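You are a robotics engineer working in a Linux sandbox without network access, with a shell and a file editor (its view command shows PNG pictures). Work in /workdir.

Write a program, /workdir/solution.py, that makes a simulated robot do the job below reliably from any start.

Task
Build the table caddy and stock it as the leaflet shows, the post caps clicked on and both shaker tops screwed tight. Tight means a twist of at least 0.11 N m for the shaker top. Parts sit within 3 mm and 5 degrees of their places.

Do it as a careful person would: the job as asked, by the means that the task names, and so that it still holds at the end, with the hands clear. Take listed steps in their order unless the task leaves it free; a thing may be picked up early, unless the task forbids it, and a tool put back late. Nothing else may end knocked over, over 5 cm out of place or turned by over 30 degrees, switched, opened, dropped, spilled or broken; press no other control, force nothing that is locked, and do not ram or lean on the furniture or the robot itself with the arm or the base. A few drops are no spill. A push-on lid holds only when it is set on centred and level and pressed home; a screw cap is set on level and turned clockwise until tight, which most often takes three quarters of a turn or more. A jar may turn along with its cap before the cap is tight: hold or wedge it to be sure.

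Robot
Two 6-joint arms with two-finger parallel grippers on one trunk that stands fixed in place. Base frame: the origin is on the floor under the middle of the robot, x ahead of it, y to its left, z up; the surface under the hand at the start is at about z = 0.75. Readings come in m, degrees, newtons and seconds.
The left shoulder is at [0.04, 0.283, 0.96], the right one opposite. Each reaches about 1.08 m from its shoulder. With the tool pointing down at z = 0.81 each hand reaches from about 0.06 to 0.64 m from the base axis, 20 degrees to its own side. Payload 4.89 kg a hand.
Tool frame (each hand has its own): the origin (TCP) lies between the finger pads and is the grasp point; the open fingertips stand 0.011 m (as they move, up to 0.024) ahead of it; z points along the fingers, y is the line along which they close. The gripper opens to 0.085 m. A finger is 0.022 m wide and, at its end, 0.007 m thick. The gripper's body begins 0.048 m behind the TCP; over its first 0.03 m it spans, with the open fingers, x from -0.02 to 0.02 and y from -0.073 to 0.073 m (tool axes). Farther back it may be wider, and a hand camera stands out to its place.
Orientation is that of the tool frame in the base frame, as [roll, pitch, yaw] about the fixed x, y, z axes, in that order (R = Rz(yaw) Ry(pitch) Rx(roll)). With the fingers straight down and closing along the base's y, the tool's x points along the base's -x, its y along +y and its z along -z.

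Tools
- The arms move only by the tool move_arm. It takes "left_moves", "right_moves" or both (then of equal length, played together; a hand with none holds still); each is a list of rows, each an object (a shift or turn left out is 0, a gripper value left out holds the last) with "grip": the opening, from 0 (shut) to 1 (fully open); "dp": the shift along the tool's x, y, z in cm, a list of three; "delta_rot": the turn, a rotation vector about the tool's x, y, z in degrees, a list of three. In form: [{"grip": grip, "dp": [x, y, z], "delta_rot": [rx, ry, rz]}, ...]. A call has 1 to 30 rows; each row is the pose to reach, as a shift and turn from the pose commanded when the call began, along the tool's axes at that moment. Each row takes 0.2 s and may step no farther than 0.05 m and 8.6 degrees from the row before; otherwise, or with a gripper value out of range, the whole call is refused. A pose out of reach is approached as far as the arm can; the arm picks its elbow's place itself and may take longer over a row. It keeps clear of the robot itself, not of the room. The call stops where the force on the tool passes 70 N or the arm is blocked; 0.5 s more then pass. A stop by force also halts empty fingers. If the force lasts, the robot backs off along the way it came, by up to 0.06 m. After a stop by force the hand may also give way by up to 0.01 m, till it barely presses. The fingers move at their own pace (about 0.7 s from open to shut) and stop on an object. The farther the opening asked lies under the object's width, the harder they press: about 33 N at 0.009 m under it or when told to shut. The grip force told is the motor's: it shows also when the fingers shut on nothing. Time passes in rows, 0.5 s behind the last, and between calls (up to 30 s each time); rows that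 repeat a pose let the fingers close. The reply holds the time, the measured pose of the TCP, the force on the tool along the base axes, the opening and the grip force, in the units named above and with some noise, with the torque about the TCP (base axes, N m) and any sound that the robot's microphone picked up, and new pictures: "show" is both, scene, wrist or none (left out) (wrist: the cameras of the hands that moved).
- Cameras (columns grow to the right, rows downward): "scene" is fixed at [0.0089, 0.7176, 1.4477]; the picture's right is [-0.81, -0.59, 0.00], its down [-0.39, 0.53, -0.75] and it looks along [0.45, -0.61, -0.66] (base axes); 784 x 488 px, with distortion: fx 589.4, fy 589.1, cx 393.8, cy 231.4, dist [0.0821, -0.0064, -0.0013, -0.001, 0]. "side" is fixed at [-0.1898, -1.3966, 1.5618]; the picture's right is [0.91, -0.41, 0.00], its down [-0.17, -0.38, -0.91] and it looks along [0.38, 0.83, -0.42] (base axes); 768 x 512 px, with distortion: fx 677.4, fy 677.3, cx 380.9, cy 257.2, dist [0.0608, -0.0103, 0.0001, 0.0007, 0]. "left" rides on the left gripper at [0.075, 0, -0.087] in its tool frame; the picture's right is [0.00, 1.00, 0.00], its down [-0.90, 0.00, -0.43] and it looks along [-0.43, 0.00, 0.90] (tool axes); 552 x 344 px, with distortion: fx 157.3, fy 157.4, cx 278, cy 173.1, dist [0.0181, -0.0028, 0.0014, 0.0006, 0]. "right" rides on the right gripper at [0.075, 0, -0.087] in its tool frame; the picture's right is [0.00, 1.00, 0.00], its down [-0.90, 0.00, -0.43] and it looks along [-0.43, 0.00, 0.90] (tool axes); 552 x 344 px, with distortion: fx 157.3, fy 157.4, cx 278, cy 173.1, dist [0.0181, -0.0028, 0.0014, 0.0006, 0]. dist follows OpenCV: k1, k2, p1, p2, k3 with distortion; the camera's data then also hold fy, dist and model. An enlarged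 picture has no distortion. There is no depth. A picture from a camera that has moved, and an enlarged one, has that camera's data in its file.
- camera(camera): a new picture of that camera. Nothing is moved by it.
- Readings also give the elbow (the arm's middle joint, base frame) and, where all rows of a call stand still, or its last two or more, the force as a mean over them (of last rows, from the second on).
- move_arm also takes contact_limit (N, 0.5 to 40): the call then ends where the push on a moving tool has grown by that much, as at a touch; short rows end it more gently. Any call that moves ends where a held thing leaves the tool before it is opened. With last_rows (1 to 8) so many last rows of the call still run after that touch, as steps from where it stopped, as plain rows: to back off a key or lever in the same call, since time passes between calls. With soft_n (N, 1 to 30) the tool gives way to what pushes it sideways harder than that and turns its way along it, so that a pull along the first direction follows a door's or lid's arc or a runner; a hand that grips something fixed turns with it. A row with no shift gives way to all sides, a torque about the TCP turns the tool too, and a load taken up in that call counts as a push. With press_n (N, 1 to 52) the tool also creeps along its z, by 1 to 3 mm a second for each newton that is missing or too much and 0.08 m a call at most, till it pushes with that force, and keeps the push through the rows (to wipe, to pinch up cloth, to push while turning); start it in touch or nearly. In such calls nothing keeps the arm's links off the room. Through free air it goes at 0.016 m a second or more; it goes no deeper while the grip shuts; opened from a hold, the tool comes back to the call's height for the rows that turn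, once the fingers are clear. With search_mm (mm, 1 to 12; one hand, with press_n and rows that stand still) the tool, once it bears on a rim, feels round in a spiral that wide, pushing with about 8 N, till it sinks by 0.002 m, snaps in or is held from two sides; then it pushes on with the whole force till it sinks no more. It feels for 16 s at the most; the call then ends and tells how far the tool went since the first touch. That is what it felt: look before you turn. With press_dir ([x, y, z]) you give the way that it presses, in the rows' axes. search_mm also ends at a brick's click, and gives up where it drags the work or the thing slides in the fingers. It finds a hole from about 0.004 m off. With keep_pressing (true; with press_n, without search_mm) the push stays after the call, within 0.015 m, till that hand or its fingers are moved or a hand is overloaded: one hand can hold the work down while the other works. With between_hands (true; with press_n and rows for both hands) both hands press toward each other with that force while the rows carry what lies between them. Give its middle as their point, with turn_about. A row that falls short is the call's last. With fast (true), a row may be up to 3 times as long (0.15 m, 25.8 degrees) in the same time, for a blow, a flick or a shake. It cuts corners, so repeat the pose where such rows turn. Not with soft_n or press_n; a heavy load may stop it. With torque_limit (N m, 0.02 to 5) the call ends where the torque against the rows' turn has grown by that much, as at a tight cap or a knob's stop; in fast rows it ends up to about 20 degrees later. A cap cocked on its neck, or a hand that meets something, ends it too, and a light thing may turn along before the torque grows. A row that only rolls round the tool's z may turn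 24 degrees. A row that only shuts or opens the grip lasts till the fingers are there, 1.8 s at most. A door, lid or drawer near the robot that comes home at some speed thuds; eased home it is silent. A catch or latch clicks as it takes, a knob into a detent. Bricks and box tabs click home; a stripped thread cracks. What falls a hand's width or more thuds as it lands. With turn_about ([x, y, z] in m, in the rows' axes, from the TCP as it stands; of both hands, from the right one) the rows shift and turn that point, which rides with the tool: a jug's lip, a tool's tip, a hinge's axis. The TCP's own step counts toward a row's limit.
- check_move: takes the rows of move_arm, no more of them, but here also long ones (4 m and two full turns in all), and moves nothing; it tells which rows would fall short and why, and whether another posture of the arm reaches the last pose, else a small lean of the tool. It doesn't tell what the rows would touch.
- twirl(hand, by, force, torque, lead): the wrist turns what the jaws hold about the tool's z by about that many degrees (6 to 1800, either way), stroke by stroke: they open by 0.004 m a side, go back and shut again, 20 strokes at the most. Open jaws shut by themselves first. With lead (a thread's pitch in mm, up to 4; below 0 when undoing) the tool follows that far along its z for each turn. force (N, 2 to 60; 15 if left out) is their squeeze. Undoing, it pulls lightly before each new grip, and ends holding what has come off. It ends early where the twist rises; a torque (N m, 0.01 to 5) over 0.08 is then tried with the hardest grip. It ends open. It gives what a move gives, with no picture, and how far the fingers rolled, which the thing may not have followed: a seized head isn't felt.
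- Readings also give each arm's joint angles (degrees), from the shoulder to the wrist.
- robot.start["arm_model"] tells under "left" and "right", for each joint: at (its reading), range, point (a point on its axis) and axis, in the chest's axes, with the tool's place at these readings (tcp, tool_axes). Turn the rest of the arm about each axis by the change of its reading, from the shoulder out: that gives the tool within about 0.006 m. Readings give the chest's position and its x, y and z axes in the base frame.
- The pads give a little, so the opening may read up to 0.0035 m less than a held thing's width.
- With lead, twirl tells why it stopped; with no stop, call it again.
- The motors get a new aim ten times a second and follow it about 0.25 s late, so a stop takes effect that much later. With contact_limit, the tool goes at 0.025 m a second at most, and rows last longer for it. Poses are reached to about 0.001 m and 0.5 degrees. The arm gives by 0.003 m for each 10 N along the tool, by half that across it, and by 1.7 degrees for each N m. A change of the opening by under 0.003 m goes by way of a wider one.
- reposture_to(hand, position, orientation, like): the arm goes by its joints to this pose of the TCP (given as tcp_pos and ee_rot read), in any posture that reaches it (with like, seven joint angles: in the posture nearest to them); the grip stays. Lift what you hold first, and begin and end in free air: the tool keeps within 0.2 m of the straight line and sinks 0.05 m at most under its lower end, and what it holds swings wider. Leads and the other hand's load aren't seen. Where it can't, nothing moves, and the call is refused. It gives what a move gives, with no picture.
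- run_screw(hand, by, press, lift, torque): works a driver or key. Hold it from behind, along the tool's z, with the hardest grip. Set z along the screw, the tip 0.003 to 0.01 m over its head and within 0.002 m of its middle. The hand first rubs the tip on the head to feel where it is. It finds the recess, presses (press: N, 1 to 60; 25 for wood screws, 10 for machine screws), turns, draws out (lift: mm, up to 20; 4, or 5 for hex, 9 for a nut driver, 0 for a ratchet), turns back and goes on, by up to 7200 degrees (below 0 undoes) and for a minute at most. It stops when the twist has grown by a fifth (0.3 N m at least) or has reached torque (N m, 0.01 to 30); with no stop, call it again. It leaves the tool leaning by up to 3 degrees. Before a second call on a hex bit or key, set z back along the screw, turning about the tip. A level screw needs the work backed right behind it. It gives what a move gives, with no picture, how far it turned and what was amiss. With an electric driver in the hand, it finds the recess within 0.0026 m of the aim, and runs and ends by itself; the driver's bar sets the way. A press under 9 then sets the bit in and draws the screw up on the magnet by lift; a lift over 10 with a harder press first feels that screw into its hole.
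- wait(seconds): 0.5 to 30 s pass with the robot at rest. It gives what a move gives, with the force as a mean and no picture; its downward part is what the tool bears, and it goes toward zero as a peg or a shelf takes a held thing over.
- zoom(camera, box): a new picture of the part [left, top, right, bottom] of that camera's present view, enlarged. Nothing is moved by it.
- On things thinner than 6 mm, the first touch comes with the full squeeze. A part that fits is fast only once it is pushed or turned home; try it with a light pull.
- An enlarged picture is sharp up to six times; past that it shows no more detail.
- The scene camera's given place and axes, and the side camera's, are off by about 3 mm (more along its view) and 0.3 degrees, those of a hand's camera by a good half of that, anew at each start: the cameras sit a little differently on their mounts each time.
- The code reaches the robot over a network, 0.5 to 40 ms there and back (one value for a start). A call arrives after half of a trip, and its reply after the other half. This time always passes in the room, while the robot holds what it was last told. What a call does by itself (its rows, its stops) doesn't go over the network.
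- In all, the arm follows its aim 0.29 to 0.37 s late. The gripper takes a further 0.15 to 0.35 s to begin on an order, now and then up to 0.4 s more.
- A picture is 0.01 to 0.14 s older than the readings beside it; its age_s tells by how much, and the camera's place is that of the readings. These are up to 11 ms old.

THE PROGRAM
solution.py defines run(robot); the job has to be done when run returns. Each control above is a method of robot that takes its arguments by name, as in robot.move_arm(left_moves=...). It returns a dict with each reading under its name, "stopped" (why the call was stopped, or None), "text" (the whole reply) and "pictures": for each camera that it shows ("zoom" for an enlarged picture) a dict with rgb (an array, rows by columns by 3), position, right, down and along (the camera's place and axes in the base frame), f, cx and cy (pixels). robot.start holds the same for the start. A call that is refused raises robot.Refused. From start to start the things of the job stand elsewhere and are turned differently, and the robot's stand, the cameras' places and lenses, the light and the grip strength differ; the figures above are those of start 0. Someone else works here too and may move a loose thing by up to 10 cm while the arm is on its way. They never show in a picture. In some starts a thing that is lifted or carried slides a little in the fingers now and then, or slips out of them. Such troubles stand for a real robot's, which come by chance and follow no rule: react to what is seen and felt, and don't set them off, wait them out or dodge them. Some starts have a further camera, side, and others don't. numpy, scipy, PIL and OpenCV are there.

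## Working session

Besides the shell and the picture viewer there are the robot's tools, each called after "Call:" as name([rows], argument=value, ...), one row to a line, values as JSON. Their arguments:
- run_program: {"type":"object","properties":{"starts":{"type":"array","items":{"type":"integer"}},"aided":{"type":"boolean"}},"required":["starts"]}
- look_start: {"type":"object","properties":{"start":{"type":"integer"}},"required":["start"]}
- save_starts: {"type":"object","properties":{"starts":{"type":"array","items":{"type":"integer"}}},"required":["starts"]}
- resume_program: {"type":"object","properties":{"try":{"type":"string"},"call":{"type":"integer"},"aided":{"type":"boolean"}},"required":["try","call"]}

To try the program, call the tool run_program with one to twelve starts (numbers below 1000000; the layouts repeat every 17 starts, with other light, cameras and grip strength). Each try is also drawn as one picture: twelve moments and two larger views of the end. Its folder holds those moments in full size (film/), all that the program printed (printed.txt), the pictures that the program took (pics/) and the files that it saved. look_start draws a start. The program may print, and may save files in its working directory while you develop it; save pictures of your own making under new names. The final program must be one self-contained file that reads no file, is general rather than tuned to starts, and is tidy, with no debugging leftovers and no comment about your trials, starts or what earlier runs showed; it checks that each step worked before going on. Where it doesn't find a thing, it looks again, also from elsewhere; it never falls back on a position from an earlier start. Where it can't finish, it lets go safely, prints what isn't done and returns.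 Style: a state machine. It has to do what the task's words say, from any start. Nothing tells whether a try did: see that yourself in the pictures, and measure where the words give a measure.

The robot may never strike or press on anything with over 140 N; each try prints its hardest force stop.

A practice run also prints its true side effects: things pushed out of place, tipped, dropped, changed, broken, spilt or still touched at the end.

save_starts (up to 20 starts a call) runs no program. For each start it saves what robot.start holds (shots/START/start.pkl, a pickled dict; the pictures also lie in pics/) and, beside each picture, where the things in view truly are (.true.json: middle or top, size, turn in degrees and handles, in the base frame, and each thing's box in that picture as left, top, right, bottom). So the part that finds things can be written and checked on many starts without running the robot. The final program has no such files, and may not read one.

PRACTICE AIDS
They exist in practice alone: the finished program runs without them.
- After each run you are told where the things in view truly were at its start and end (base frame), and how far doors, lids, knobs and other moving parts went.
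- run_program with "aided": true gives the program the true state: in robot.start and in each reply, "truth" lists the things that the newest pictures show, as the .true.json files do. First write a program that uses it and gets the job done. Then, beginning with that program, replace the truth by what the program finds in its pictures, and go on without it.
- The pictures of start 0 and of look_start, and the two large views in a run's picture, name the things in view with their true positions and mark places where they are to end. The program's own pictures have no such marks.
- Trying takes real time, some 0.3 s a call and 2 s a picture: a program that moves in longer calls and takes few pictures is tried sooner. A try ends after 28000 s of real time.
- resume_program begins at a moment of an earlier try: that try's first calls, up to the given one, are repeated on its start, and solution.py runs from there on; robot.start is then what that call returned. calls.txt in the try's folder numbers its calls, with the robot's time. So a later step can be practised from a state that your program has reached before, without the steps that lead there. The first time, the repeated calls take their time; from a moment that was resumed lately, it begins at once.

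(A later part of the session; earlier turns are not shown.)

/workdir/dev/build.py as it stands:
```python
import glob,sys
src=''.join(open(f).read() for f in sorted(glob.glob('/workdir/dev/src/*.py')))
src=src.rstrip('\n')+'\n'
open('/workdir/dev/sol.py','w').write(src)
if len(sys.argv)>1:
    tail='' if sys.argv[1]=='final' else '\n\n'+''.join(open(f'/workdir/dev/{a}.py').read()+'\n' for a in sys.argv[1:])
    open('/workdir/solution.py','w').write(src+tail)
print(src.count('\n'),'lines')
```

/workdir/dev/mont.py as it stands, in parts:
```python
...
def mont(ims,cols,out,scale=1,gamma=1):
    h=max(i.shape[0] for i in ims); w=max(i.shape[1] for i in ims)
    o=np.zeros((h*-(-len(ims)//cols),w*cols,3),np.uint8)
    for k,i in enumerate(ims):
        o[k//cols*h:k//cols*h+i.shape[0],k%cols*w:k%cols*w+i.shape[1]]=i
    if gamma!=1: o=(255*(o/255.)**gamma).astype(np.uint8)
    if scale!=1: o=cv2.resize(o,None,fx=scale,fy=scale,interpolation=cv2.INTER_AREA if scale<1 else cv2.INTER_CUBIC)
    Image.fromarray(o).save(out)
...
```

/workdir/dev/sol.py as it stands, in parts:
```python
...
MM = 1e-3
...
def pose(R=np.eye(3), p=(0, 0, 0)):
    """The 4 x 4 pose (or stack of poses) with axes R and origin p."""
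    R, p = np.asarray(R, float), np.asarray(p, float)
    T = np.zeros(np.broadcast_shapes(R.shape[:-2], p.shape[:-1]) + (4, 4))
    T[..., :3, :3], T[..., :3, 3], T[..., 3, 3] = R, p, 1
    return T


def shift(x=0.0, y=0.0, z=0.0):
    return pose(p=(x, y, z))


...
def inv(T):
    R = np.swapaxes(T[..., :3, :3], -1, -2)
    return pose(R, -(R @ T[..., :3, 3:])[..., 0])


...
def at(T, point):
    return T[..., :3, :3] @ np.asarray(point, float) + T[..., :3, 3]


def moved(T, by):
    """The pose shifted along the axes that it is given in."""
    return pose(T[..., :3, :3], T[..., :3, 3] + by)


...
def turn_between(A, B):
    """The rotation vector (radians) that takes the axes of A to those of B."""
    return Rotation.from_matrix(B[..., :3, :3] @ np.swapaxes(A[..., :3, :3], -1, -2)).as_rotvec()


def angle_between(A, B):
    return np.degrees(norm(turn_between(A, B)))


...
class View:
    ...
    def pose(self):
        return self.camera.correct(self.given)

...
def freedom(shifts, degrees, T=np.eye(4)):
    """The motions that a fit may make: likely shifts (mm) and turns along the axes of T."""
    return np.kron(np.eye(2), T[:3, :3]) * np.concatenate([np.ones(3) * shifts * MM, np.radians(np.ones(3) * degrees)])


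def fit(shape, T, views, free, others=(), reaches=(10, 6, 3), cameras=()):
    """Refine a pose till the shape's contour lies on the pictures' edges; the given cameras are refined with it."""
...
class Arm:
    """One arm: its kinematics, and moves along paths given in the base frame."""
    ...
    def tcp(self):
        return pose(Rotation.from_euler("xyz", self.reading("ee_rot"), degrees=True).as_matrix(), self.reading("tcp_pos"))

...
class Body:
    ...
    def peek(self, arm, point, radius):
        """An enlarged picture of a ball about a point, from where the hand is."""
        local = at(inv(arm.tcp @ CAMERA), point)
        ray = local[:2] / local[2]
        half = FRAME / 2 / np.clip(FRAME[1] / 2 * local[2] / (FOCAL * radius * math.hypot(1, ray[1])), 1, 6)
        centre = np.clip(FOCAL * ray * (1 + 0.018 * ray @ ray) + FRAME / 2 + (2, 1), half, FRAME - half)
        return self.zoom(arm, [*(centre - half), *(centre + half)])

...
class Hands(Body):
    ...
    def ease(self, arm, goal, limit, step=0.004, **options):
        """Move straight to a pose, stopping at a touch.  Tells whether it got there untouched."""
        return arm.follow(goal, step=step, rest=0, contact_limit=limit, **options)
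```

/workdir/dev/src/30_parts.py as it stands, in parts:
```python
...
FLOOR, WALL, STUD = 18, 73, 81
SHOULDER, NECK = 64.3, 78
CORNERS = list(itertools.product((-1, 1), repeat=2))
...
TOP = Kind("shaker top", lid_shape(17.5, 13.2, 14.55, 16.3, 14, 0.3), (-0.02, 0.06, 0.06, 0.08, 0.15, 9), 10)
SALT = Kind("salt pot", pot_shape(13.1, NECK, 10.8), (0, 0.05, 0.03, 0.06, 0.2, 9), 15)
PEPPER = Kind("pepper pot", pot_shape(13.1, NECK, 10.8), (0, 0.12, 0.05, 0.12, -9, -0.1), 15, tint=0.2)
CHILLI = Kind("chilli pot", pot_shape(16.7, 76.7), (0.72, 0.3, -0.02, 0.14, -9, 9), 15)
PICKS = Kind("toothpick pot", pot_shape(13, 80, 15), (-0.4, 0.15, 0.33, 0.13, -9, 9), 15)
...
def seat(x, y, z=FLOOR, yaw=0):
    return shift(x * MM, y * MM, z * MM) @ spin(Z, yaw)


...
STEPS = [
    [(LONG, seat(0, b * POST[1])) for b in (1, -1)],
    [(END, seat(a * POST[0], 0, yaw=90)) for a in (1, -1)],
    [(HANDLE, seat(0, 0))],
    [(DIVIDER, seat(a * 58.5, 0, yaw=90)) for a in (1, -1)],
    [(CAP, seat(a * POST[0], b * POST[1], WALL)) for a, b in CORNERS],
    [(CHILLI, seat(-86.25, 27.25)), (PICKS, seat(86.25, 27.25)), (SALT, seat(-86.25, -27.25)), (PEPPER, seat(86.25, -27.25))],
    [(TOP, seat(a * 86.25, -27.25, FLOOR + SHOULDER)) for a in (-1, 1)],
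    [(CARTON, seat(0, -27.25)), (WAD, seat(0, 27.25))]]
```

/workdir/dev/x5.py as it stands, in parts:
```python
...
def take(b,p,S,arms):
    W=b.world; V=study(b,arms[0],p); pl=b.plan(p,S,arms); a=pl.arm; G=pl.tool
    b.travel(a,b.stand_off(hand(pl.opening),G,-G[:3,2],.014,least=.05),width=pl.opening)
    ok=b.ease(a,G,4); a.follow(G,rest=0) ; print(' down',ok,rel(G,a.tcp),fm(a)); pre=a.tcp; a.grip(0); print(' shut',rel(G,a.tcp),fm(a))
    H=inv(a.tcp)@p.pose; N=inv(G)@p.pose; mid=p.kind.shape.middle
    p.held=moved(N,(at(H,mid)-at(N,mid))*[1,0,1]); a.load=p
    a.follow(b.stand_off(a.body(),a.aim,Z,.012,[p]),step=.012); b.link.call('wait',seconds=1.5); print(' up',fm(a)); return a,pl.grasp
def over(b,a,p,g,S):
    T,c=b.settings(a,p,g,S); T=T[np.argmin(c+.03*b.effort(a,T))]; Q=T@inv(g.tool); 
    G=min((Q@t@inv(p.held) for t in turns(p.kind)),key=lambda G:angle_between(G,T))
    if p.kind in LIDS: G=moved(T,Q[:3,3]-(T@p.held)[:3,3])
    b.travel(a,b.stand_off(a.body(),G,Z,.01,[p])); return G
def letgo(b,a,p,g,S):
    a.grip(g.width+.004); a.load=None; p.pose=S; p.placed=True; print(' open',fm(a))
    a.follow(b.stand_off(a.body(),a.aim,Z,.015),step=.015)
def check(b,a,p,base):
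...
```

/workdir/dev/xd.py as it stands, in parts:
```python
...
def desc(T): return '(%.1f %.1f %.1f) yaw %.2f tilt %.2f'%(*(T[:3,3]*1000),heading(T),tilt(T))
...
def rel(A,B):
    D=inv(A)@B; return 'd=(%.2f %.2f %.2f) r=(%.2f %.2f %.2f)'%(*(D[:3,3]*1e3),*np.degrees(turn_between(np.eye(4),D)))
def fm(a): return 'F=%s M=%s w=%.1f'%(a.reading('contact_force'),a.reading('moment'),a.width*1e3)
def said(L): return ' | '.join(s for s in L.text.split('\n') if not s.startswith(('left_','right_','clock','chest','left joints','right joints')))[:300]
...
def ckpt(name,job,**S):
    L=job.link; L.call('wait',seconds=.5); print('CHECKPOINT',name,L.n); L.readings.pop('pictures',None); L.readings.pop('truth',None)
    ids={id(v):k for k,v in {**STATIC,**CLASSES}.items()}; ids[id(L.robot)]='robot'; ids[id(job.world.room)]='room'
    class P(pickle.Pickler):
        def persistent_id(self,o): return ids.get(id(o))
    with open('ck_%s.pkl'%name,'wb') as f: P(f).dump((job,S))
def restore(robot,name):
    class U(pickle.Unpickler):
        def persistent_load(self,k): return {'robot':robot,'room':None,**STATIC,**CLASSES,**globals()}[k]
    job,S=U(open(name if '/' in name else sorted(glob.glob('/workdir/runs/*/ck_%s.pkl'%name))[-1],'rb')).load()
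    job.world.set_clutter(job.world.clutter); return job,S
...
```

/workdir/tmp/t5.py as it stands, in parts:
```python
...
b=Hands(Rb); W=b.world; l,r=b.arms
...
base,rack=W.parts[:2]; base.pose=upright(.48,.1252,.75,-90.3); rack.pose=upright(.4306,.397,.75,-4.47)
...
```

```bash
cd /workdir; cat dev/mont.py; ls runs/022_start0/pics/*.png | wc -l; ls runs/022_start0/pics/*.png | sed 's/.*\///' | tr '\n' ' ' | tail -c 900; echo; grep -n "leaflet" -il dev/*.py; ls runs/002_start0/pics runs/003_start0/pics | head -60
```

```text
import sys,pickle,numpy as np,cv2
from PIL import Image
def mont(ims,cols,out,scale=1,gamma=1):
    h=max(i.shape[0] for i in ims); w=max(i.shape[1] for i in ims)
    o=np.zeros((h*-(-len(ims)//cols),w*cols,3),np.uint8)
    for k,i in enumerate(ims):
        o[k//cols*h:k//cols*h+i.shape[0],k%cols*w:k%cols*w+i.shape[1]]=i
    if gamma!=1: o=(255*(o/255.)**gamma).astype(np.uint8)
    if scale!=1: o=cv2.resize(o,None,fx=scale,fy=scale,interpolation=cv2.INTER_AREA if scale<1 else cv2.INTER_CUBIC)
    Image.fromarray(o).save(out)
if __name__=='__main__':
    S=pickle.load(open(sys.argv[1],'rb')); idx=eval(sys.argv[2])
    mont([S[i]['rgb'] for i in idx],int(sys.argv[3]),'/workdir/tmp/a.png',float(sys.argv[4]) if len(sys.argv)>4 else 1,float(sys.argv[5]) if len(sys.argv)>5 else 1)
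65
648_zoom.png 650_zoom.png 661_zoom.png 673_zoom.png 674_zoom.png 675_zoom.png 676_zoom.png 677_zoom.png 679_zoom.png 680_zoom.png 681_zoom.png 682_zoom.png 683_zoom.png 685_zoom.png 687_zoom.png 696_zoom.png 708_zoom.png 709_zoom.png 710_zoom.png 711_zoom.png 712_zoom.png 714_zoom.png 715_zoom.png 716_zoom.png 717_zoom.png 718_zoom.png 720_zoom.png 722_zoom.png 731_zoom.png 740_zoom.png 741_zoom.png 742_zoom.png 743_zoom.png 744_zoom.png 746_zoom.png 747_zoom.png 748_zoom.png 749_zoom.png 751_zoom.png 753_zoom.png 762_zoom.png 771_zoom.png 772_zoom.png 773_zoom.png 774_zoom.png 776_zoom.png 777_zoom.png 778_zoom.png 779_zoom.png 780_zoom.png 783_zoom.png 785_zoom.png 794_zoom.png 800_zoom.png 801_zoom.png 802_zoom.png 803_zoom.png 804_zoom.png 806_zoom.png 807_zoom.png 808_zoom.png 809_zoom.png 810_zoom.png 812_zoom.png 814_zoom.png 
dev/sol.py
runs/002_start0/pics:
000_left.json
000_left.png
000_right.json
000_right.png
000_scene.json
000_scene.png
000_side.json
000_side.png
001_zoom.json
001_zoom.png
002_zoom.json
002_zoom.png
003_zoom.json
003_zoom.png
004_zoom.json
004_zoom.png
005_zoom.json
005_zoom.png
006_zoom.json
006_zoom.png
007_zoom.json
007_zoom.png
010_left.json
010_left.png
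011_zoom.json
011_zoom.png
012_zoom.json
012_zoom.png

runs/003_start0/pics:
000_left.json
000_left.png
000_right.json
000_right.png
000_scene.json
000_scene.png
000_side.json
000_side.png
003_left.json
003_left.png
004_zoom.json
004_zoom.png
005_zoom.json
005_zoom.png
006_zoom.json
006_zoom.png
007_zoom.json
007_zoom.png
008_zoom.json
008_zoom.png
009_zoom.json
009_zoom.png
010_zoom.json
010_zoom.png
011_zoom.json
011_zoom.png
012_zoom.json
012_zoom.png
013_zoom.json
```

```bash
cd /workdir; python3 -c "
import sys; sys.path.insert(0,'dev')
from mont import *
P='runs/022_start0/pics/%d_zoom.png'
mont([np.array(Image.open(P%i).convert('RGB')) for i in (661,683,740,771,801,804)],3,'tmp/a.png',0.8,0.75)
import glob
F=sorted(glob.glob('runs/002_start0/pics/00[1-7]_zoom.png'))
mont([np.array(Image.open(f).convert('RGB')) for f in F[:4]],2,'tmp/b.png',0.9,0.9)
"
```

```text
(no output)
```

View /workdir/tmp/a.png

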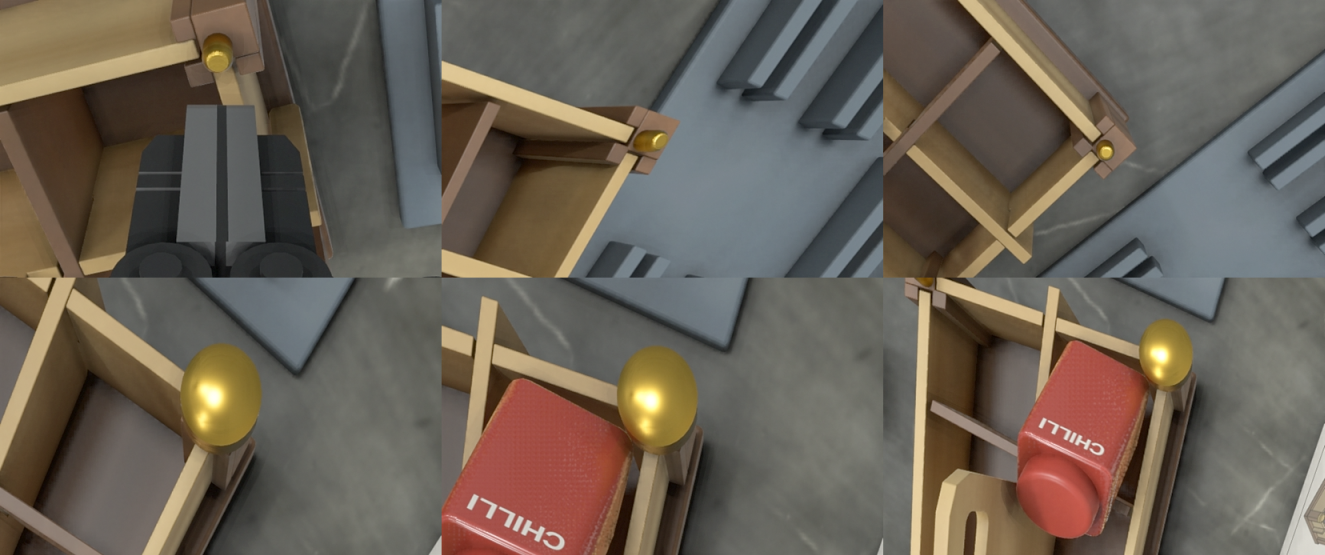

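View /workdir/tmp/b.png

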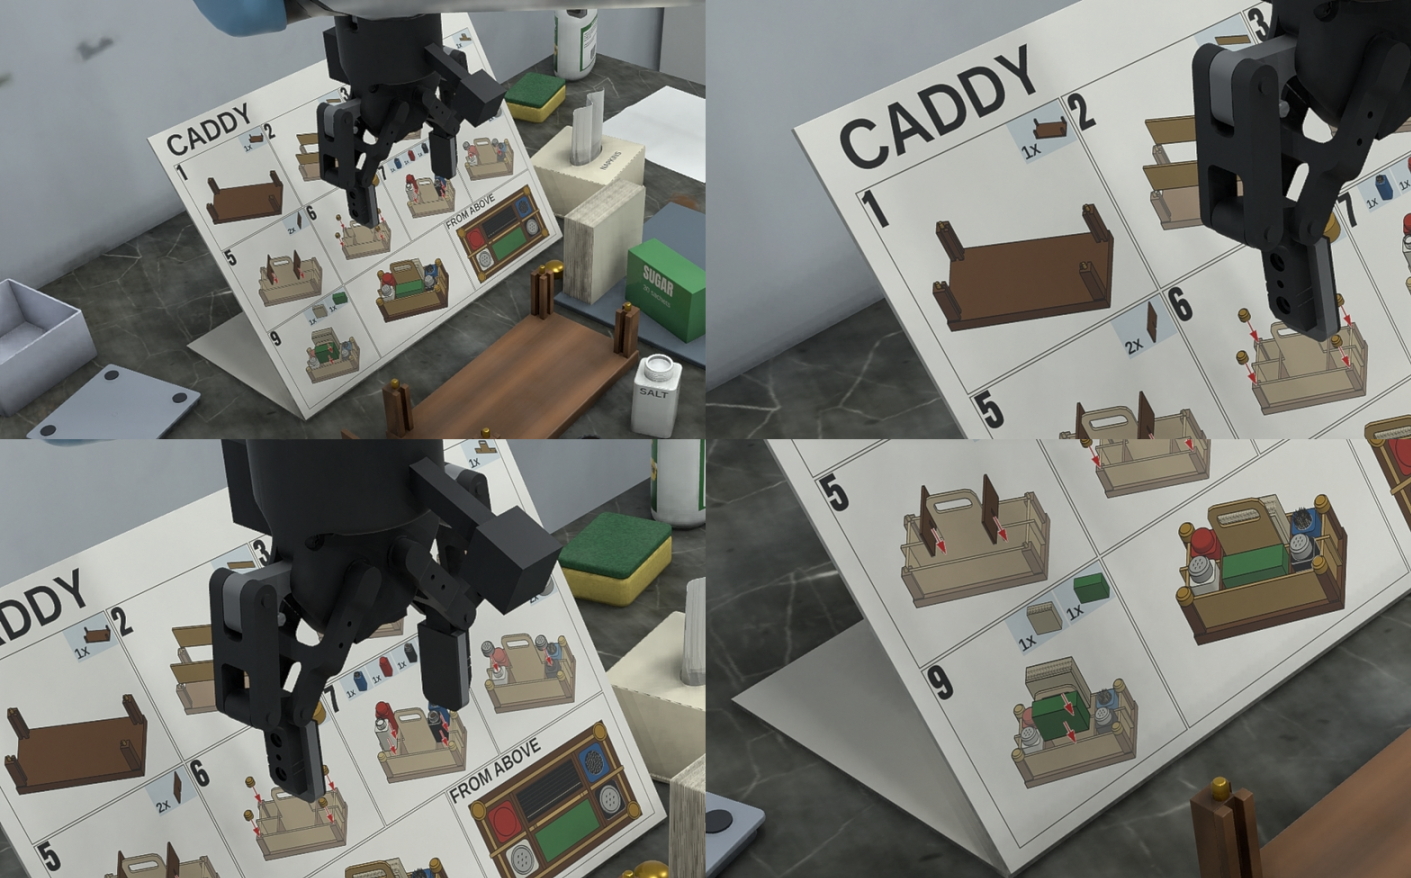

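```bash
cd /workdir; python3 - <<'E'
p='dev/src/30_parts.py'; s=open(p).read()
s=s.replace("""    [(CHILLI, seat(-86.25, 27.25)), (PICKS, seat(86.25, 27.25)), (SALT, seat(-86.25, -27.25)), (PEPPER, seat(86.25, -27.25))],
    [(TOP, seat(a * 86.25, -27.25, FLOOR + SHOULDER)) for a in (-1, 1)],""","""    [(kind, seat(a * 84.4, b * 25.6)) for kind, (a, b) in zip((SALT, CHILLI, PEPPER, PICKS), CORNERS)],
    [(TOP, seat(a * 84.4, -25.6, FLOOR + SHOULDER)) for a in (-1, 1)],""")
open(p,'w').write(s)
E
cat > dev/x8.py <<'E'
def inhand(b,a,p,tag=''):
    v=b.peek(a,p.middle,p.kind.shape.reach+.006); T=a.tcp@p.held
    f=fit(p.kind.shape,T,[v],freedom((2,.2,2),(.2,3,.2),a.tcp),(),(16,10,6,4,3)); print(' inhand',tag,rel(a.tcp@shift(*at(p.held,p.kind.shape.middle)),a.tcp@shift(*at(inv(a.tcp)@f.pose,p.kind.shape.middle))),'ang %.1f'%angle_between(T,f.pose),'%.2f'%f.support,f.count,f.doubt[:3]*1e3)
    p.held=inv(a.tcp)@f.pose; p.pose=f.pose
def run(robot):
    b,_=restore(robot,'caps'); l,r=b.arms; W=b.world; L=b.link; base=W.parts[0]
    for k,S0 in STEPS[5]:
        S=base.pose@S0; p=[p for p in W.parts if p.kind is k and not p.placed][0]; print(k.name,L.readings['clock'])
        a,g=take(b,p,S,[r] if p.pose[1,3]<0 else [l]); G=over(b,a,p,g,S); inhand(b,a,p); G=over(b,a,p,g,S)
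        ok=b.ease(a,moved(G,-Z*1.5*MM),3); print(' touch',ok,rel(G,a.tcp),fm(a))
        if (a.tcp-G)[2,3]>.005: return
        letgo(b,a,p,g,S); p.pose=check(b,a,p,base); print(' in base',desc(inv(base.pose)@p.pose))
    ckpt('pots',b)
E
python3 dev/build.py xd x5 x8
```

```text
1225 lines
```

Call:
resume_program(try="022_start0", call=725, aided=true)

```text
start 0: the program ran to its end; ended at 1036 s after 46 calls; force stops 0; side effects: tc chilli is still touched; picture: runs/023_start0/film.png
truly, at the start (base frame, m): caddy base middle [0.48, 0.125, 0.791], turned -90.0 degrees; handle board middle [0.438, 0.48, 0.833], turned -5.0 degrees; long board middle [0.435, 0.44, 0.785], turned -5.0 degrees; end board middle [0.36, 0.359, 0.785], turned -5.0 degrees; cross divider middle [0.357, 0.316, 0.785], turned -5.0 degrees; long board middle [0.431, 0.397, 0.785], turned -5.0 degrees; end board middle [0.496, 0.349, 0.785], turned -5.0 degrees; cross divider middle [0.492, 0.306, 0.785], turned -5.0 degrees; salt pot middle [0.353, 0.069, 0.789], turned 111.0 degrees; pepper pot middle [0.343, 0.198, 0.789], turned 100.0 degrees; chilli pot middle [0.312, -0.217, 0.797], turned -173.0 degrees; toothpick pot middle [0.319, -0.377, 0.79], turned 61.0 degrees; sugar sachet carton middle [0.428, -0.081, 0.792], turned -16.0 degrees; cream napkin wad middle [0.525, -0.095, 0.81], turned -90.0 degrees; post cap middle [0.582, -0.079, 0.757], turned 101.0 degrees; post cap middle [0.427, -0.363, 0.757], turned -73.0 degrees
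truly, at the end (base frame, m): caddy base middle [0.483, 0.126, 0.791], turned -91.0 degrees; handle board middle [0.483, 0.125, 0.843], turned -91.0 degrees; long board middle [0.428, 0.126, 0.795], turned -91.0 degrees; end board middle [0.482, 0.011, 0.795], turned 179.0 degrees; cross divider middle [0.483, 0.067, 0.795], turned -1.0 degrees; long board middle [0.538, 0.125, 0.795], turned -91.0 degrees; end board middle [0.485, 0.239, 0.795], turned -1.0 degrees; cross divider middle [0.484, 0.184, 0.795], turned 0.0 degrees; salt pot middle [0.461, 0.207, 0.807], turned 89.0 degrees; pepper pot middle [0.343, 0.198, 0.789], turned 100.0 degrees; chilli pot middle [0.506, 0.212, 0.862], turned 179.0 degrees; toothpick pot middle [0.319, -0.377, 0.79], turned 61.0 degrees; sugar sachet carton middle [0.428, -0.081, 0.792], turned -16.0 degrees; cream napkin wad middle [0.525, -0.095, 0.81], turned -90.0 degrees; post cap middle [0.576, -0.013, 0.757], turned 100.0 degrees; post cap middle [0.538, 0.239, 0.831], turned -115.0 degrees
salt pot 958.3
 study salt pot d=(-1.23 0.71 -5.89) r=(-1.09 2.11 -89.37) 0.76 (352.8 68.9 750.1) yaw 110.61 tilt 0.15
 down True d=(-1.17 -2.88 2.61) r=(-0.04 0.05 -0.09) F=[ 0.9  0.3 -0.1] M=[0.01 0.02 0.02] w=54.7
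 shut d=(-1.14 -2.97 2.61) r=(-0.04 0.05 0.01) F=[-0.3  0.3 -0.5] M=[-0.01  0.01 -0.02] w=40.7
 up F=[-0.2 -0.1 -1.8] M=[ 0.02 -0.01 -0.02] w=40.7
 inhand  d=(0.46 -0.31 -0.02) r=(0.00 0.00 0.00) ang 0.3 0.75 139 [0.07 0.04 0.1 ]
 touch False d=(-2.10 -3.09 -0.58) r=(-0.11 -0.29 0.23) F=[ 1.  -0.2  0.1] M=[-0.07  0.    0.04] w=40.7
 open F=[-0.6 -0.5  0.3] M=[ 0.02 -0.03  0.02] w=44.7
 base d=(0.03 -0.10 0.01) r=(-0.01 -0.00 -0.07) 0.44
 CHECK salt pot d=(1.29 2.27 0.15) r=(-0.52 1.08 -0.18) 0.66
 in base (-83.1 -23.3 18.1) yaw -0.19 tilt 1.20
chilli pot 1002.8
 study chilli pot d=(0.96 -0.91 -4.93) r=(0.41 -1.02 -88.41) 0.52 (311.7 -216.7 757.9) yaw -83.29 tilt 0.33
 down True d=(2.44 2.62 -0.88) r=(-0.25 0.00 -0.09) F=[ 0.5 -0.9 -0.5] M=[-0.01 -0.01  0.01] w=55.0
 shut d=(2.34 2.61 -0.98) r=(-0.25 -0.10 -0.09) F=[-0.2  1.3 -0.5] M=[ 0.01 -0.01  0.02] w=41.0
 up F=[-0.3  0.  -1.4] M=[-0.02  0.01  0.  ] w=41.0
 inhand  d=(-0.44 -0.22 0.39) r=(0.00 0.00 0.00) ang 0.1 0.55 122 [0.08 0.04 0.13]
 touch False d=(3.17 2.25 -55.16) r=(-0.23 -0.16 0.05) F=[-1.  -0.7  2.2] M=[0.   0.06 0.  ] w=41.0
```

```bash
cd /workdir; tail -48 runs/023_start0/calls.txt | cut -c1-200 | head -30; grep -n "left" runs/022_start0/calls.txt | tail -12 | cut -c1-250
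```

```text
724 957.1 s zoom
725 958.3 s wait
726 961.7 s move_arm
727 961.8 s zoom
728 965.2 s move_arm
729 967.1 s move_arm
730 967.1 s zoom
731 969.1 s move_arm
732 972.4 s move_arm
733 973.2 s move_arm
734 975.2 s move_arm
735 976.5 s move_arm
736 978.5 s wait
737 982.3 s move_arm
738 982.3 s zoom
739 984.9 s move_arm
740 991.6 s move_arm
741 993.7 s move_arm
742 995.2 s move_arm
743 998.1 s move_arm
744 999.0 s reposture_to
745 1000.5 s move_arm
746 1000.6 s zoom
747 1000.6 s zoom
748 1000.6 s zoom
749 1000.6 s zoom
750 1000.6 s zoom
751 1002.8 s move_arm
752 1002.8 s zoom
753 1002.8 s zoom
```

```bash
cd /workdir; cat >> dev/xd.py <<'E'
_play=Arm.play
def play(self,poses,width=None,**o):
    want=poses[-1]; known=self.aim_known; ok=_play(self,poses,width,**o); L=self.link
    with open('log.txt','a') as f: print(getattr(L,'n',0),'%.1f'%L.readings['clock'],self.name[0],len(poses),'' if width is None else 'w%.0f'%(width*1e3),{k:(round(v,2) if isinstance(v,float) else v) for k,v in o.items()} or '','K' if known else 'u',ok,(self.tcp[:3,3]*1e3).round(1),'err',((self.tcp-want)[:3,3]*1e3).round(1),np.degrees(turn_between(want,self.tcp)).round(1),fm(self),said(L)[:100],file=f)
    return ok
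Arm.play=play
E
python3 dev/build.py xd x5 x8
```

```text
1225 lines
```

Call:
resume_program(try="022_start0", call=725)

```text
start 0: the program ran to its end; ended at 1127 s after 106 calls; force stops 0; side effects: tc picks is still touched; picture: runs/024_start0/film.png
truly, at the start (base frame, m): caddy base middle [0.48, 0.125, 0.791], turned -90.0 degrees; handle board middle [0.438, 0.48, 0.833], turned -5.0 degrees; long board middle [0.435, 0.44, 0.785], turned -5.0 degrees; end board middle [0.36, 0.359, 0.785], turned -5.0 degrees; cross divider middle [0.357, 0.316, 0.785], turned -5.0 degrees; long board middle [0.431, 0.397, 0.785], turned -5.0 degrees; end board middle [0.496, 0.349, 0.785], turned -5.0 degrees; cross divider middle [0.492, 0.306, 0.785], turned -5.0 degrees; salt pot middle [0.353, 0.069, 0.789], turned 111.0 degrees; pepper pot middle [0.343, 0.198, 0.789], turned 100.0 degrees; chilli pot middle [0.312, -0.217, 0.797], turned -173.0 degrees; toothpick pot middle [0.319, -0.377, 0.79], turned 61.0 degrees; sugar sachet carton middle [0.428, -0.081, 0.792], turned -16.0 degrees; cream napkin wad middle [0.525, -0.095, 0.81], turned -90.0 degrees; post cap middle [0.582, -0.079, 0.757], turned 101.0 degrees; post cap middle [0.427, -0.363, 0.757], turned -73.0 degrees
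truly, at the end (base frame, m): caddy base middle [0.483, 0.126, 0.791], turned -91.0 degrees; handle board middle [0.483, 0.126, 0.843], turned -91.0 degrees; long board middle [0.428, 0.126, 0.795], turned -91.0 degrees; end board middle [0.482, 0.011, 0.795], turned 179.0 degrees; cross divider middle [0.483, 0.067, 0.795], turned -1.0 degrees; long board middle [0.538, 0.125, 0.795], turned -91.0 degrees; end board middle [0.484, 0.239, 0.795], turned -1.0 degrees; cross divider middle [0.484, 0.184, 0.795], turned 0.0 degrees; salt pot middle [0.461, 0.207, 0.807], turned 89.0 degrees; pepper pot middle [0.456, 0.042, 0.807], turned 89.0 degrees; chilli pot middle [0.509, 0.212, 0.807], turned 179.0 degrees; toothpick pot middle [0.507, 0.045, 0.863], turned 89.0 degrees; sugar sachet carton middle [0.428, -0.081, 0.792], turned -16.0 degrees; cream napkin wad middle [0.525, -0.095, 0.81], turned -90.0 degrees; post cap middle [0.576, -0.013, 0.757], turned 100.0 degrees; post cap middle [0.538, 0.239, 0.831], turned -115.0 degrees
  -0.02] w=40.9
 inhand  d=(0.22 0.01 -0.84) r=(0.00 0.00 0.00) ang 0.4 0.77 139 [0.06 0.03 0.1 ]
 touch False d=(-2.43 -2.61 -1.54) r=(0.17 -0.09 0.10) F=[ 0.2 -0.3  1.4] M=[-0.04  0.03  0.  ] w=40.9
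 open F=[ 0.5 -0.9  0.6] M=[ 0.   -0.04 -0.02] w=45.4
 base d=(-0.16 -0.32 -0.01) r=(-0.02 -0.00 -0.10) 0.41
 CHECK salt pot d=(1.99 2.22 0.13) r=(-0.72 0.68 -0.45) 0.58
 in base (-82.4 -23.4 18.1) yaw -0.45 tilt 0.99
chilli pot 1002.6
 study chilli pot d=(1.21 -0.81 -3.97) r=(-0.35 -0.94 1.61) 0.53 (312.0 -216.5 758.9) yaw 6.74 tilt 0.33
 down True d=(0.96 2.69 -0.73) r=(-0.01 0.13 0.14) F=[ 0.5 -0.9 -0.5] M=[-0.01 -0.01  0.01] w=55.4
 shut d=(0.94 2.79 -0.83) r=(-0.01 0.13 0.14) F=[ 0.4 -0.2  0.8] M=[0.02 0.04 0.01] w=40.5
 up F=[-0.3  0.7 -2. ] M=[-0.03  0.02  0.01] w=40.5
 inhand  d=(0.13 -0.47 0.83) r=(0.00 0.00 0.00) ang 0.2 0.57 113 [0.08 0.04 0.14]
 touch True d=(0.19 1.72 -0.58) r=(0.11 -0.08 0.06) F=[ 0.4 -0.4  0.9] M=[0.04 0.04 0.04] w=40.5
 open F=[ 0.5 -0.3  0.8] M=[0.   0.02 0.  ] w=45.1
 base d=(-0.06 0.24 -0.02) r=(-0.00 -0.00 0.10) 0.49
 CHECK chilli pot d=(-2.82 -1.26 0.88) r=(-0.85 0.82 -0.30) 0.56
 in base (-87.2 24.3 18.9) yaw -0.30 tilt 1.18
pepper pot 1048.2
 study pepper pot d=(-0.59 0.22 0.07) r=(0.24 0.07 -87.78) 0.55 (343.4 197.7 750.0) yaw -80.56 tilt 0.18
 down True d=(-0.28 -0.29 0.18) r=(-0.15 -0.20 -0.16) F=[0.3 0.3 0.1] M=[-0.01  0.01 -0.01] w=55.2
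 shut d=(-0.20 -0.18 0.08) r=(-0.25 -0.20 -0.16) F=[-0.3  0.   0.7] M=[ 0.05 -0.01  0.01] w=41.2
 up F=[ 0.2  0.2 -0.7] M=[-0.02  0.04 -0.01] w=41.2
 inhand  d=(0.57 -0.51 0.22) r=(0.00 0.00 0.00) ang 0.3 0.60 139 [0.07 0.04 0.11]
 touch False d=(-0.09 -0.36 -0.17) r=(0.14 -0.02 0.06) F=[-0.8  0.2  0.3] M=[0.04 0.01 0.  ] w=41.2
 open F=[-0.5  0.7  0.6] M=[0.02 0.01 0.01] w=45.4
 base d=(0.21 0.19 0.02) r=(0.01 -0.00 -0.11) 0.48
 CHECK pepper pot d=(0.04 0.32 0.22) r=(-0.03 -0.15 -0.27) 0.64
 in base (84.4 -25.3 18.2) yaw -0.27 tilt 0.15
toothpick pot 1093.7
 study toothpick pot d=(1.00 -1.19 -7.09) r=(-0.56 0.01 1.48) 0.65 (318.7 -376.3 750.2) yaw -119.49 tilt 0.36
 down True d=(3.07 3.47 -1.48) r=(-0.02 0.09 0.05) F=[ 0.5 -0.7 -0.6] M=[ 0.01 -0.01  0.03] w=55.2
 shut d=(3.11 3.47 -1.67) r=(-0.02 0.09 0.05) F=[0.5 0.6 0.6] M=[-0.02 -0.02  0.  ] w=40.6
 up F=[ 0.8  0.1 -1.6] M=[-0.01  0.02  0.02] w=40.6
 inhand  d=(0.28 -0.39 -0.70) r=(0.00 0.00 0.00) ang 0.4 0.64 104 [0.06 0.04 0.18]
 touch False d=(9.83 3.49 -55.50) r=(-0.24 0.16 0.41) F=[0.3 0.  0.7] M=[ 0.01  0.   -0.02] w=40.6
```

```bash
cd /workdir; cut -c1-150 runs/024_start0/log.txt
```

```text
726 961.6 l 10   K True [ 436.7  209.4 1040. ] err [ 2.9 -3.1 -3.5] [-0.  -0.  -0.2] F=[-0.6  0.3 -0.4] M=[ 0.   -0.02  0.02] w=10.0 
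728 965.1 r 13   K True [ 377.6 -547.9 1099.7] err [-2.4  2.1 -0.3] [ 0.3 -0.1 -0.1] F=[-0.9  0.1 -0.1] M=[ 0.04 -0.01 -0.02] w=28.4 
729 967.0 l 6   K True [381.1  65.1 996.8] err [ 1.4 -2.7 -4.4] [-0.  -0.  -0.2] F=[-0.5  0.3  0.2] M=[-0.01  0.   -0.01] w=10.0 
731 969.0 l 4 w55  K True [357.2  66.8 875.4] err [ 4.5 -2.4 -3.7] [-0.2 -0.  -0.1] F=[0.  0.5 0.5] M=[ 0.02  0.01 -0.01] w=54.7 
732 972.2 l 13  {'contact_limit': 4} K True [354.5  67.1 825.9] err [ 1.7 -2.  -3.2] [-0.2 -0.  -0.1] F=[-1.  -1.3  1.2] M=[ 0.01 -0.01  0.03] w=54.7 
733 973.1 l 1   K True [354.7  66.9 826.2] err [ 1.9 -2.2 -2.9] [-0.2 -0.  -0.1] F=[ 0.9  0.3 -0.1] M=[0.01 0.02 0.02] w=54.7 
734 975.1 l 1 w0  K True [354.6  67.  826.3] err [ 1.8 -2.1 -2.8] [-0.2 -0.  -0.1] F=[ 0.2 -1.3 -0.6] M=[-0.01  0.01 -0.01] w=40.9 
735 976.4 l 3   K True [354.3  66.6 837.7] err [ 1.5 -2.5 -3.4] [-0.2 -0.  -0.1] F=[-0.5  0.9 -1.7] M=[ 0.01 -0.02  0.02] w=40.9 
737 982.2 l 14   K True [460.5 207.6 985.3] err [ 1.3 -2.5 -3.2] [-0.1 -0.2 -0. ] F=[ 0.   0.2 -1.9] M=[ 0.02  0.   -0.03] w=40.9 
739 984.8 l 8   K True [459.1 207.3 984.7] err [-0.3 -3.  -2.9] [-0.1 -0.2 -0.1] F=[-0.5  0.4 -1.7] M=[-0.02 -0.03  0.  ] w=40.9 
741 993.5 l 37  {'contact_limit': 3} K False [461.8 207.7 845.2] err [ 2.4 -2.6  3.1] [-0.2 -0.1 -0.1] F=[ 0.2 -0.3  1.4] M=[-0.04  0.03  0.  ] w=40.9
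742 995.0 l 1 w45  u True [461.8 207.7 845.2] err [0. 0. 0.] [-0.  -0.1 -0. ] F=[ 0.5 -0.9  0.6] M=[ 0.   -0.04 -0.02] w=45.4 
743 997.9 l 11   u True [460.7 208.3 983.2] err [-1.1  0.6  0. ] [-0.  -0.1 -0. ] F=[ 0.7 -0.4  0.5] M=[0.01 0.01 0.02] w=45.4 
745 1000.4 l 4   K True [ 506.2  231.7 1025.8] err [ 1.2  0.3 -0.2] [0.  0.  0.1] F=[ 0.4 -0.6 -0.1] M=[-0.01  0.01  0.02] w=45.4 
751 1002.6 l 7   K True [ 596.8   77.  1024. ] err [-0.7  0.7 -2. ] [-0.1 -0.  -0. ] F=[ 0.2 -0.5  0.1] M=[ 0.   -0.02 -0.04] w=45.4 
757 1005.3 r 8   K True [ 451.5 -318.5 1049.7] err [-2.2  1.4  0.4] [ 0.2  0.1 -0. ] F=[-0.4 -0.4  0.6] M=[ 0.04 -0.01 -0.01] w=28.4 
759 1007.5 r 7   K True [ 415.3 -132.9 1076.8] err [-0.4  2.3  1.4] [ 0.2  0.1 -0. ] F=[ 0.8 -0.7 -0.2] M=[-0.01  0.01 -0.02] w=28.4 
761 1010.0 r 7 w55  K True [ 311.5 -213.7  889.4] err [-1.1  3.2  0.9] [ 0.1  0.  -0.1] F=[-1.  -0.7 -0.2] M=[-0.03  0.01  0.02] w=55.4 
762 1013.2 r 13  {'contact_limit': 4} K True [ 311.2 -214.2  838.8] err [-1.2  2.6  0.3] [-0.   0.1 -0.1] F=[ 1.  -0.6  0.7] M=[-0.03  0.01 -0.02] w=5
763 1014.1 r 1   K True [ 311.1 -214.2  839.2] err [-1.3  2.6  0.7] [-0.   0.1 -0.1] F=[ 0.5 -0.9 -0.5] M=[-0.01 -0.01  0.01] w=55.4 
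764 1016.3 r 1 w0  K True [ 311.1 -214.1  839.3] err [-1.3  2.7  0.8] [-0.   0.1 -0.1] F=[ 0.4 -0.2  0.8] M=[0.02 0.04 0.01] w=40.5 
765 1017.6 r 3   K True [ 312.4 -214.5  851.3] err [0.  2.3 0.8] [ 0.   0.  -0.1] F=[-0.2 -0.1 -0.6] M=[-0.07  0.01  0.03] w=40.5 
767 1023.0 l 12   K True [ 379.6  550.  1100.5] err [-0.4  0.   0.5] [ 0.1  0.1 -0.1] F=[-0.2  0.2 -0.9] M=[ 0.02 -0.03  0.01] w=45.4 
768 1028.2 r 21   K True [507.4 209.2 995.1] err [-0.8 -0.4  2.9] [-0.   0.1 -0.1] F=[-0.4  0.6 -0.9] M=[ 0.   -0.01  0.  ] w=40.5 
770 1030.8 r 8   K True [509.1 210.4 994.6] err [0.6 0.4 1.6] [-0.1 -0.1 -0.1] F=[ 0.1  0.2 -0.3] M=[ 0.    0.01 -0.01] w=40.5 
772 1039.5 r 37  {'contact_limit': 3} K True [508.3 211.7 849.6] err [-0.2  1.7  2.1] [-0.1 -0.1 -0.1] F=[ 0.4 -0.4  0.9] M=[0.04 0.04 0.04] w=40.5 
773 1041.5 r 1 w45  K True [508.3 211.7 849.6] err [-0.2  1.7  2.1] [-0.1 -0.1 -0.1] F=[ 0.5 -0.3  0.8] M=[0.   0.02 0.  ] w=45.1 
774 1044.4 r 11   K True [508.4 212.  988.8] err [-0.1  2.   3.3] [-0.  -0.1 -0.1] F=[0.1 0.4 0.1] M=[0.01 0.04 0.01] w=45.1 
775 1046.0 r 4   K True [ 556.8  225.2 1029.1] err [-0.5 -0.3  3.2] [ 0.1 -0.  -0.4] F=[-0.4 -0.2  1.1] M=[ 0.   -0.02  0.03] w=45.1 
781 1048.2 r 7   K True [ 554.7   47.5 1026.5] err [-0.1  2.5  0.6] [ 0.2  0.1 -0.1] F=[-0.1  0.8  0.6] M=[ 0.01 -0.02  0.01] w=45.1 
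787 1050.7 l 7   K True [ 414.6  343.3 1035.3] err [-0.8 -1.6 -2.2] [0.  0.  0.1] F=[0.3 0.2 0. ] M=[-0.01  0.03  0.02] w=45.4 
789 1052.7 l 6   K True [361.2 201.3 995.6] err [-0.1  1.1  0.4] [ 0.  -0.1  0.1] F=[ 0.   0.5 -0.1] M=[0.   0.01 0.04] w=45.4 
791 1054.9 l 4 w55  K True [342.4 199.  879.6] err [-0.8  1.   0. ] [ 0.2 -0.2  0.2] F=[-0.7 -0.7 -0.1] M=[-0.05  0.01  0.02] w=55.2 
792 1058.2 l 13  {'contact_limit': 4} K True [343.5 197.7 829.2] err [ 0.2 -0.1 -0.4] [ 0.2 -0.2  0.2] F=[-0.1  0.   0.9] M=[-0.02 -0.01  0.  ] w=55.2
793 1059.1 l 1   K True [343.6 197.6 829.4] err [ 0.3 -0.2 -0.2] [ 0.2 -0.2  0.2] F=[0.3 0.3 0.1] M=[-0.01  0.01 -0.01] w=55.2 
794 1061.0 l 1 w0  K True [343.5 197.7 829.5] err [ 0.2 -0.1 -0.1] [ 0.3 -0.2  0.2] F=[-0.3  0.   0.7] M=[ 0.05 -0.01  0.01] w=41.2 
795 1062.3 l 3   K True [343.8 198.  847. ] err [ 0.5  0.2 -0.6] [ 0.2 -0.2  0.2] F=[-0.8  0.  -1.1] M=[0.   0.02 0.02] w=41.2 
797 1068.0 r 14   K True [ 378.5 -546.3 1100.9] err [-1.5  3.7  0.9] [ 0.3  0.1 -0.1] F=[-0.1 -0.4 -0.5] M=[0.04 0.   0.02] w=45.1 
798 1071.9 l 15   K True [456.8  41.7 990.6] err [ 0.6  0.1 -0.6] [-0.  -0.1  0.2] F=[-0.1 -0.6 -1.6] M=[-0.02  0.02  0.02] w=41.2 
800 1074.5 l 8   K True [457.3  42.1 991.8] err [0.6 0.1 0.4] [-0.2 -0.  -0.1] F=[ 0.2 -0.5 -1.3] M=[-0.02 -0.01  0.01] w=41.2 
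802 1083.5 l 37  {'contact_limit': 3} K False [456.8  41.6 847.6] err [ 0.1 -0.4  1.7] [-0.1 -0.  -0.1] F=[-0.8  0.2  0.3] M=[0.04 0.01 0.  ] w=41.2 s
803 1085.3 l 1 w45  u True [456.8  41.6 847.6] err [ 0.1 -0.4  0. ] [-0.1 -0.  -0.1] F=[-0.5  0.7  0.6] M=[0.02 0.01 0.01] w=45.4 
804 1088.2 l 11   u True [456.6  41.2 985.5] err [-0.1 -0.8 -0.1] [-0.1 -0.  -0.1] F=[-0.1 -0.1  0.4] M=[0.06 0.   0.02] w=45.4 
806 1091.4 l 8   K True [ 448.5  229.2 1025.9] err [-0.5  0.6 -0. ] [ 0.1 -0.1  0. ] F=[ 0.6 -0.6  0.3] M=[0.   0.01 0.02] w=45.4 
812 1093.7 l 7   K True [ 606.1  140.9 1027.3] err [-0.6  0.4  1.4] [-0.  -0.1  0.1] F=[0.8 0.5 0. ] M=[-0.02 -0.02  0.  ] w=45.4 
817 1095.6 r 4   K True [ 397.9 -515.4 1047. ] err [-1.2  4.8  0.1] [-0.  -0.  -0.2] F=[-0.8 -0.3  0.8] M=[ 0.    0.   -0.02] w=45.1 
819 1098.0 r 8   K True [ 501.8 -392.9 1049. ] err [-0.6  1.9  2.1] [-0.  -0.  -0.3] F=[ 0.5 -0.1  0.4] M=[-0.01 -0.05  0.01] w=45.1 
821 1101.5 r 11 w55  K True [ 332.3 -379.7  881.2] err [-0.2  4.8  2.5] [ 0.1  0.1 -0.1] F=[-0.1 -0.1  0.2] M=[-0.02  0.    0.01] w=55.2 
822 1104.8 r 13  {'contact_limit': 4} K True [ 324.2 -375.6  831.5] err [-0.6  4.4  2. ] [ 0.1  0.1 -0.1] F=[ 0.2 -0.1  0.2] M=[0.   0.02 0.  ] w=55.2
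823 1105.7 r 1   K True [ 324.1 -375.6  831.5] err [-0.7  4.4  2. ] [ 0.1  0.1 -0.1] F=[ 0.5 -0.7 -0.6] M=[ 0.01 -0.01  0.03] w=55.2 
824 1107.6 r 1 w0  K True [ 324.1 -375.6  831.7] err [-0.7  4.4  2.2] [ 0.1  0.1 -0.1] F=[0.5 0.6 0.6] M=[-0.02 -0.02  0.  ] w=40.6 
825 1108.9 r 3   K True [ 323.2 -375.6  848.9] err [-1.6  4.4  1.4] [ 0.1  0.1 -0.1] F=[-0.1  0.9 -1.3] M=[-0.01  0.    0.02] w=40.6 
827 1114.0 l 11   K True [ 377.8  548.6 1101.1] err [-2.2 -1.4  1.1] [-0.  -0.3 -0.1] F=[ 0.2  0.3 -0.4] M=[-0.03 -0.01  0.  ] w=45.4 
828 1119.1 r 21   K True [511.1  43.5 994.8] err [0.2 2.9 1.5] [-0.   0.  -0.3] F=[-0.1 -0.4 -0.4] M=[-0.02  0.01 -0.03] w=40.6 
830 1121.7 r 8   K True [511.9  44.  993.7] err [0.5 3.1 1.2] [ 0.2  0.2 -0.4] F=[ 0.7 -0.3 -0.5] M=[0.04 0.   0.  ] w=40.6 
831 1127.2 r 37  {'contact_limit': 3} K False [511.7  44.4 904.9] err [ 0.3  3.5 57.9] [ 0.2  0.2 -0.4] F=[0.3 0.  0.7] M=[ 0.01  0.   -0.02] w=40.6 s
```

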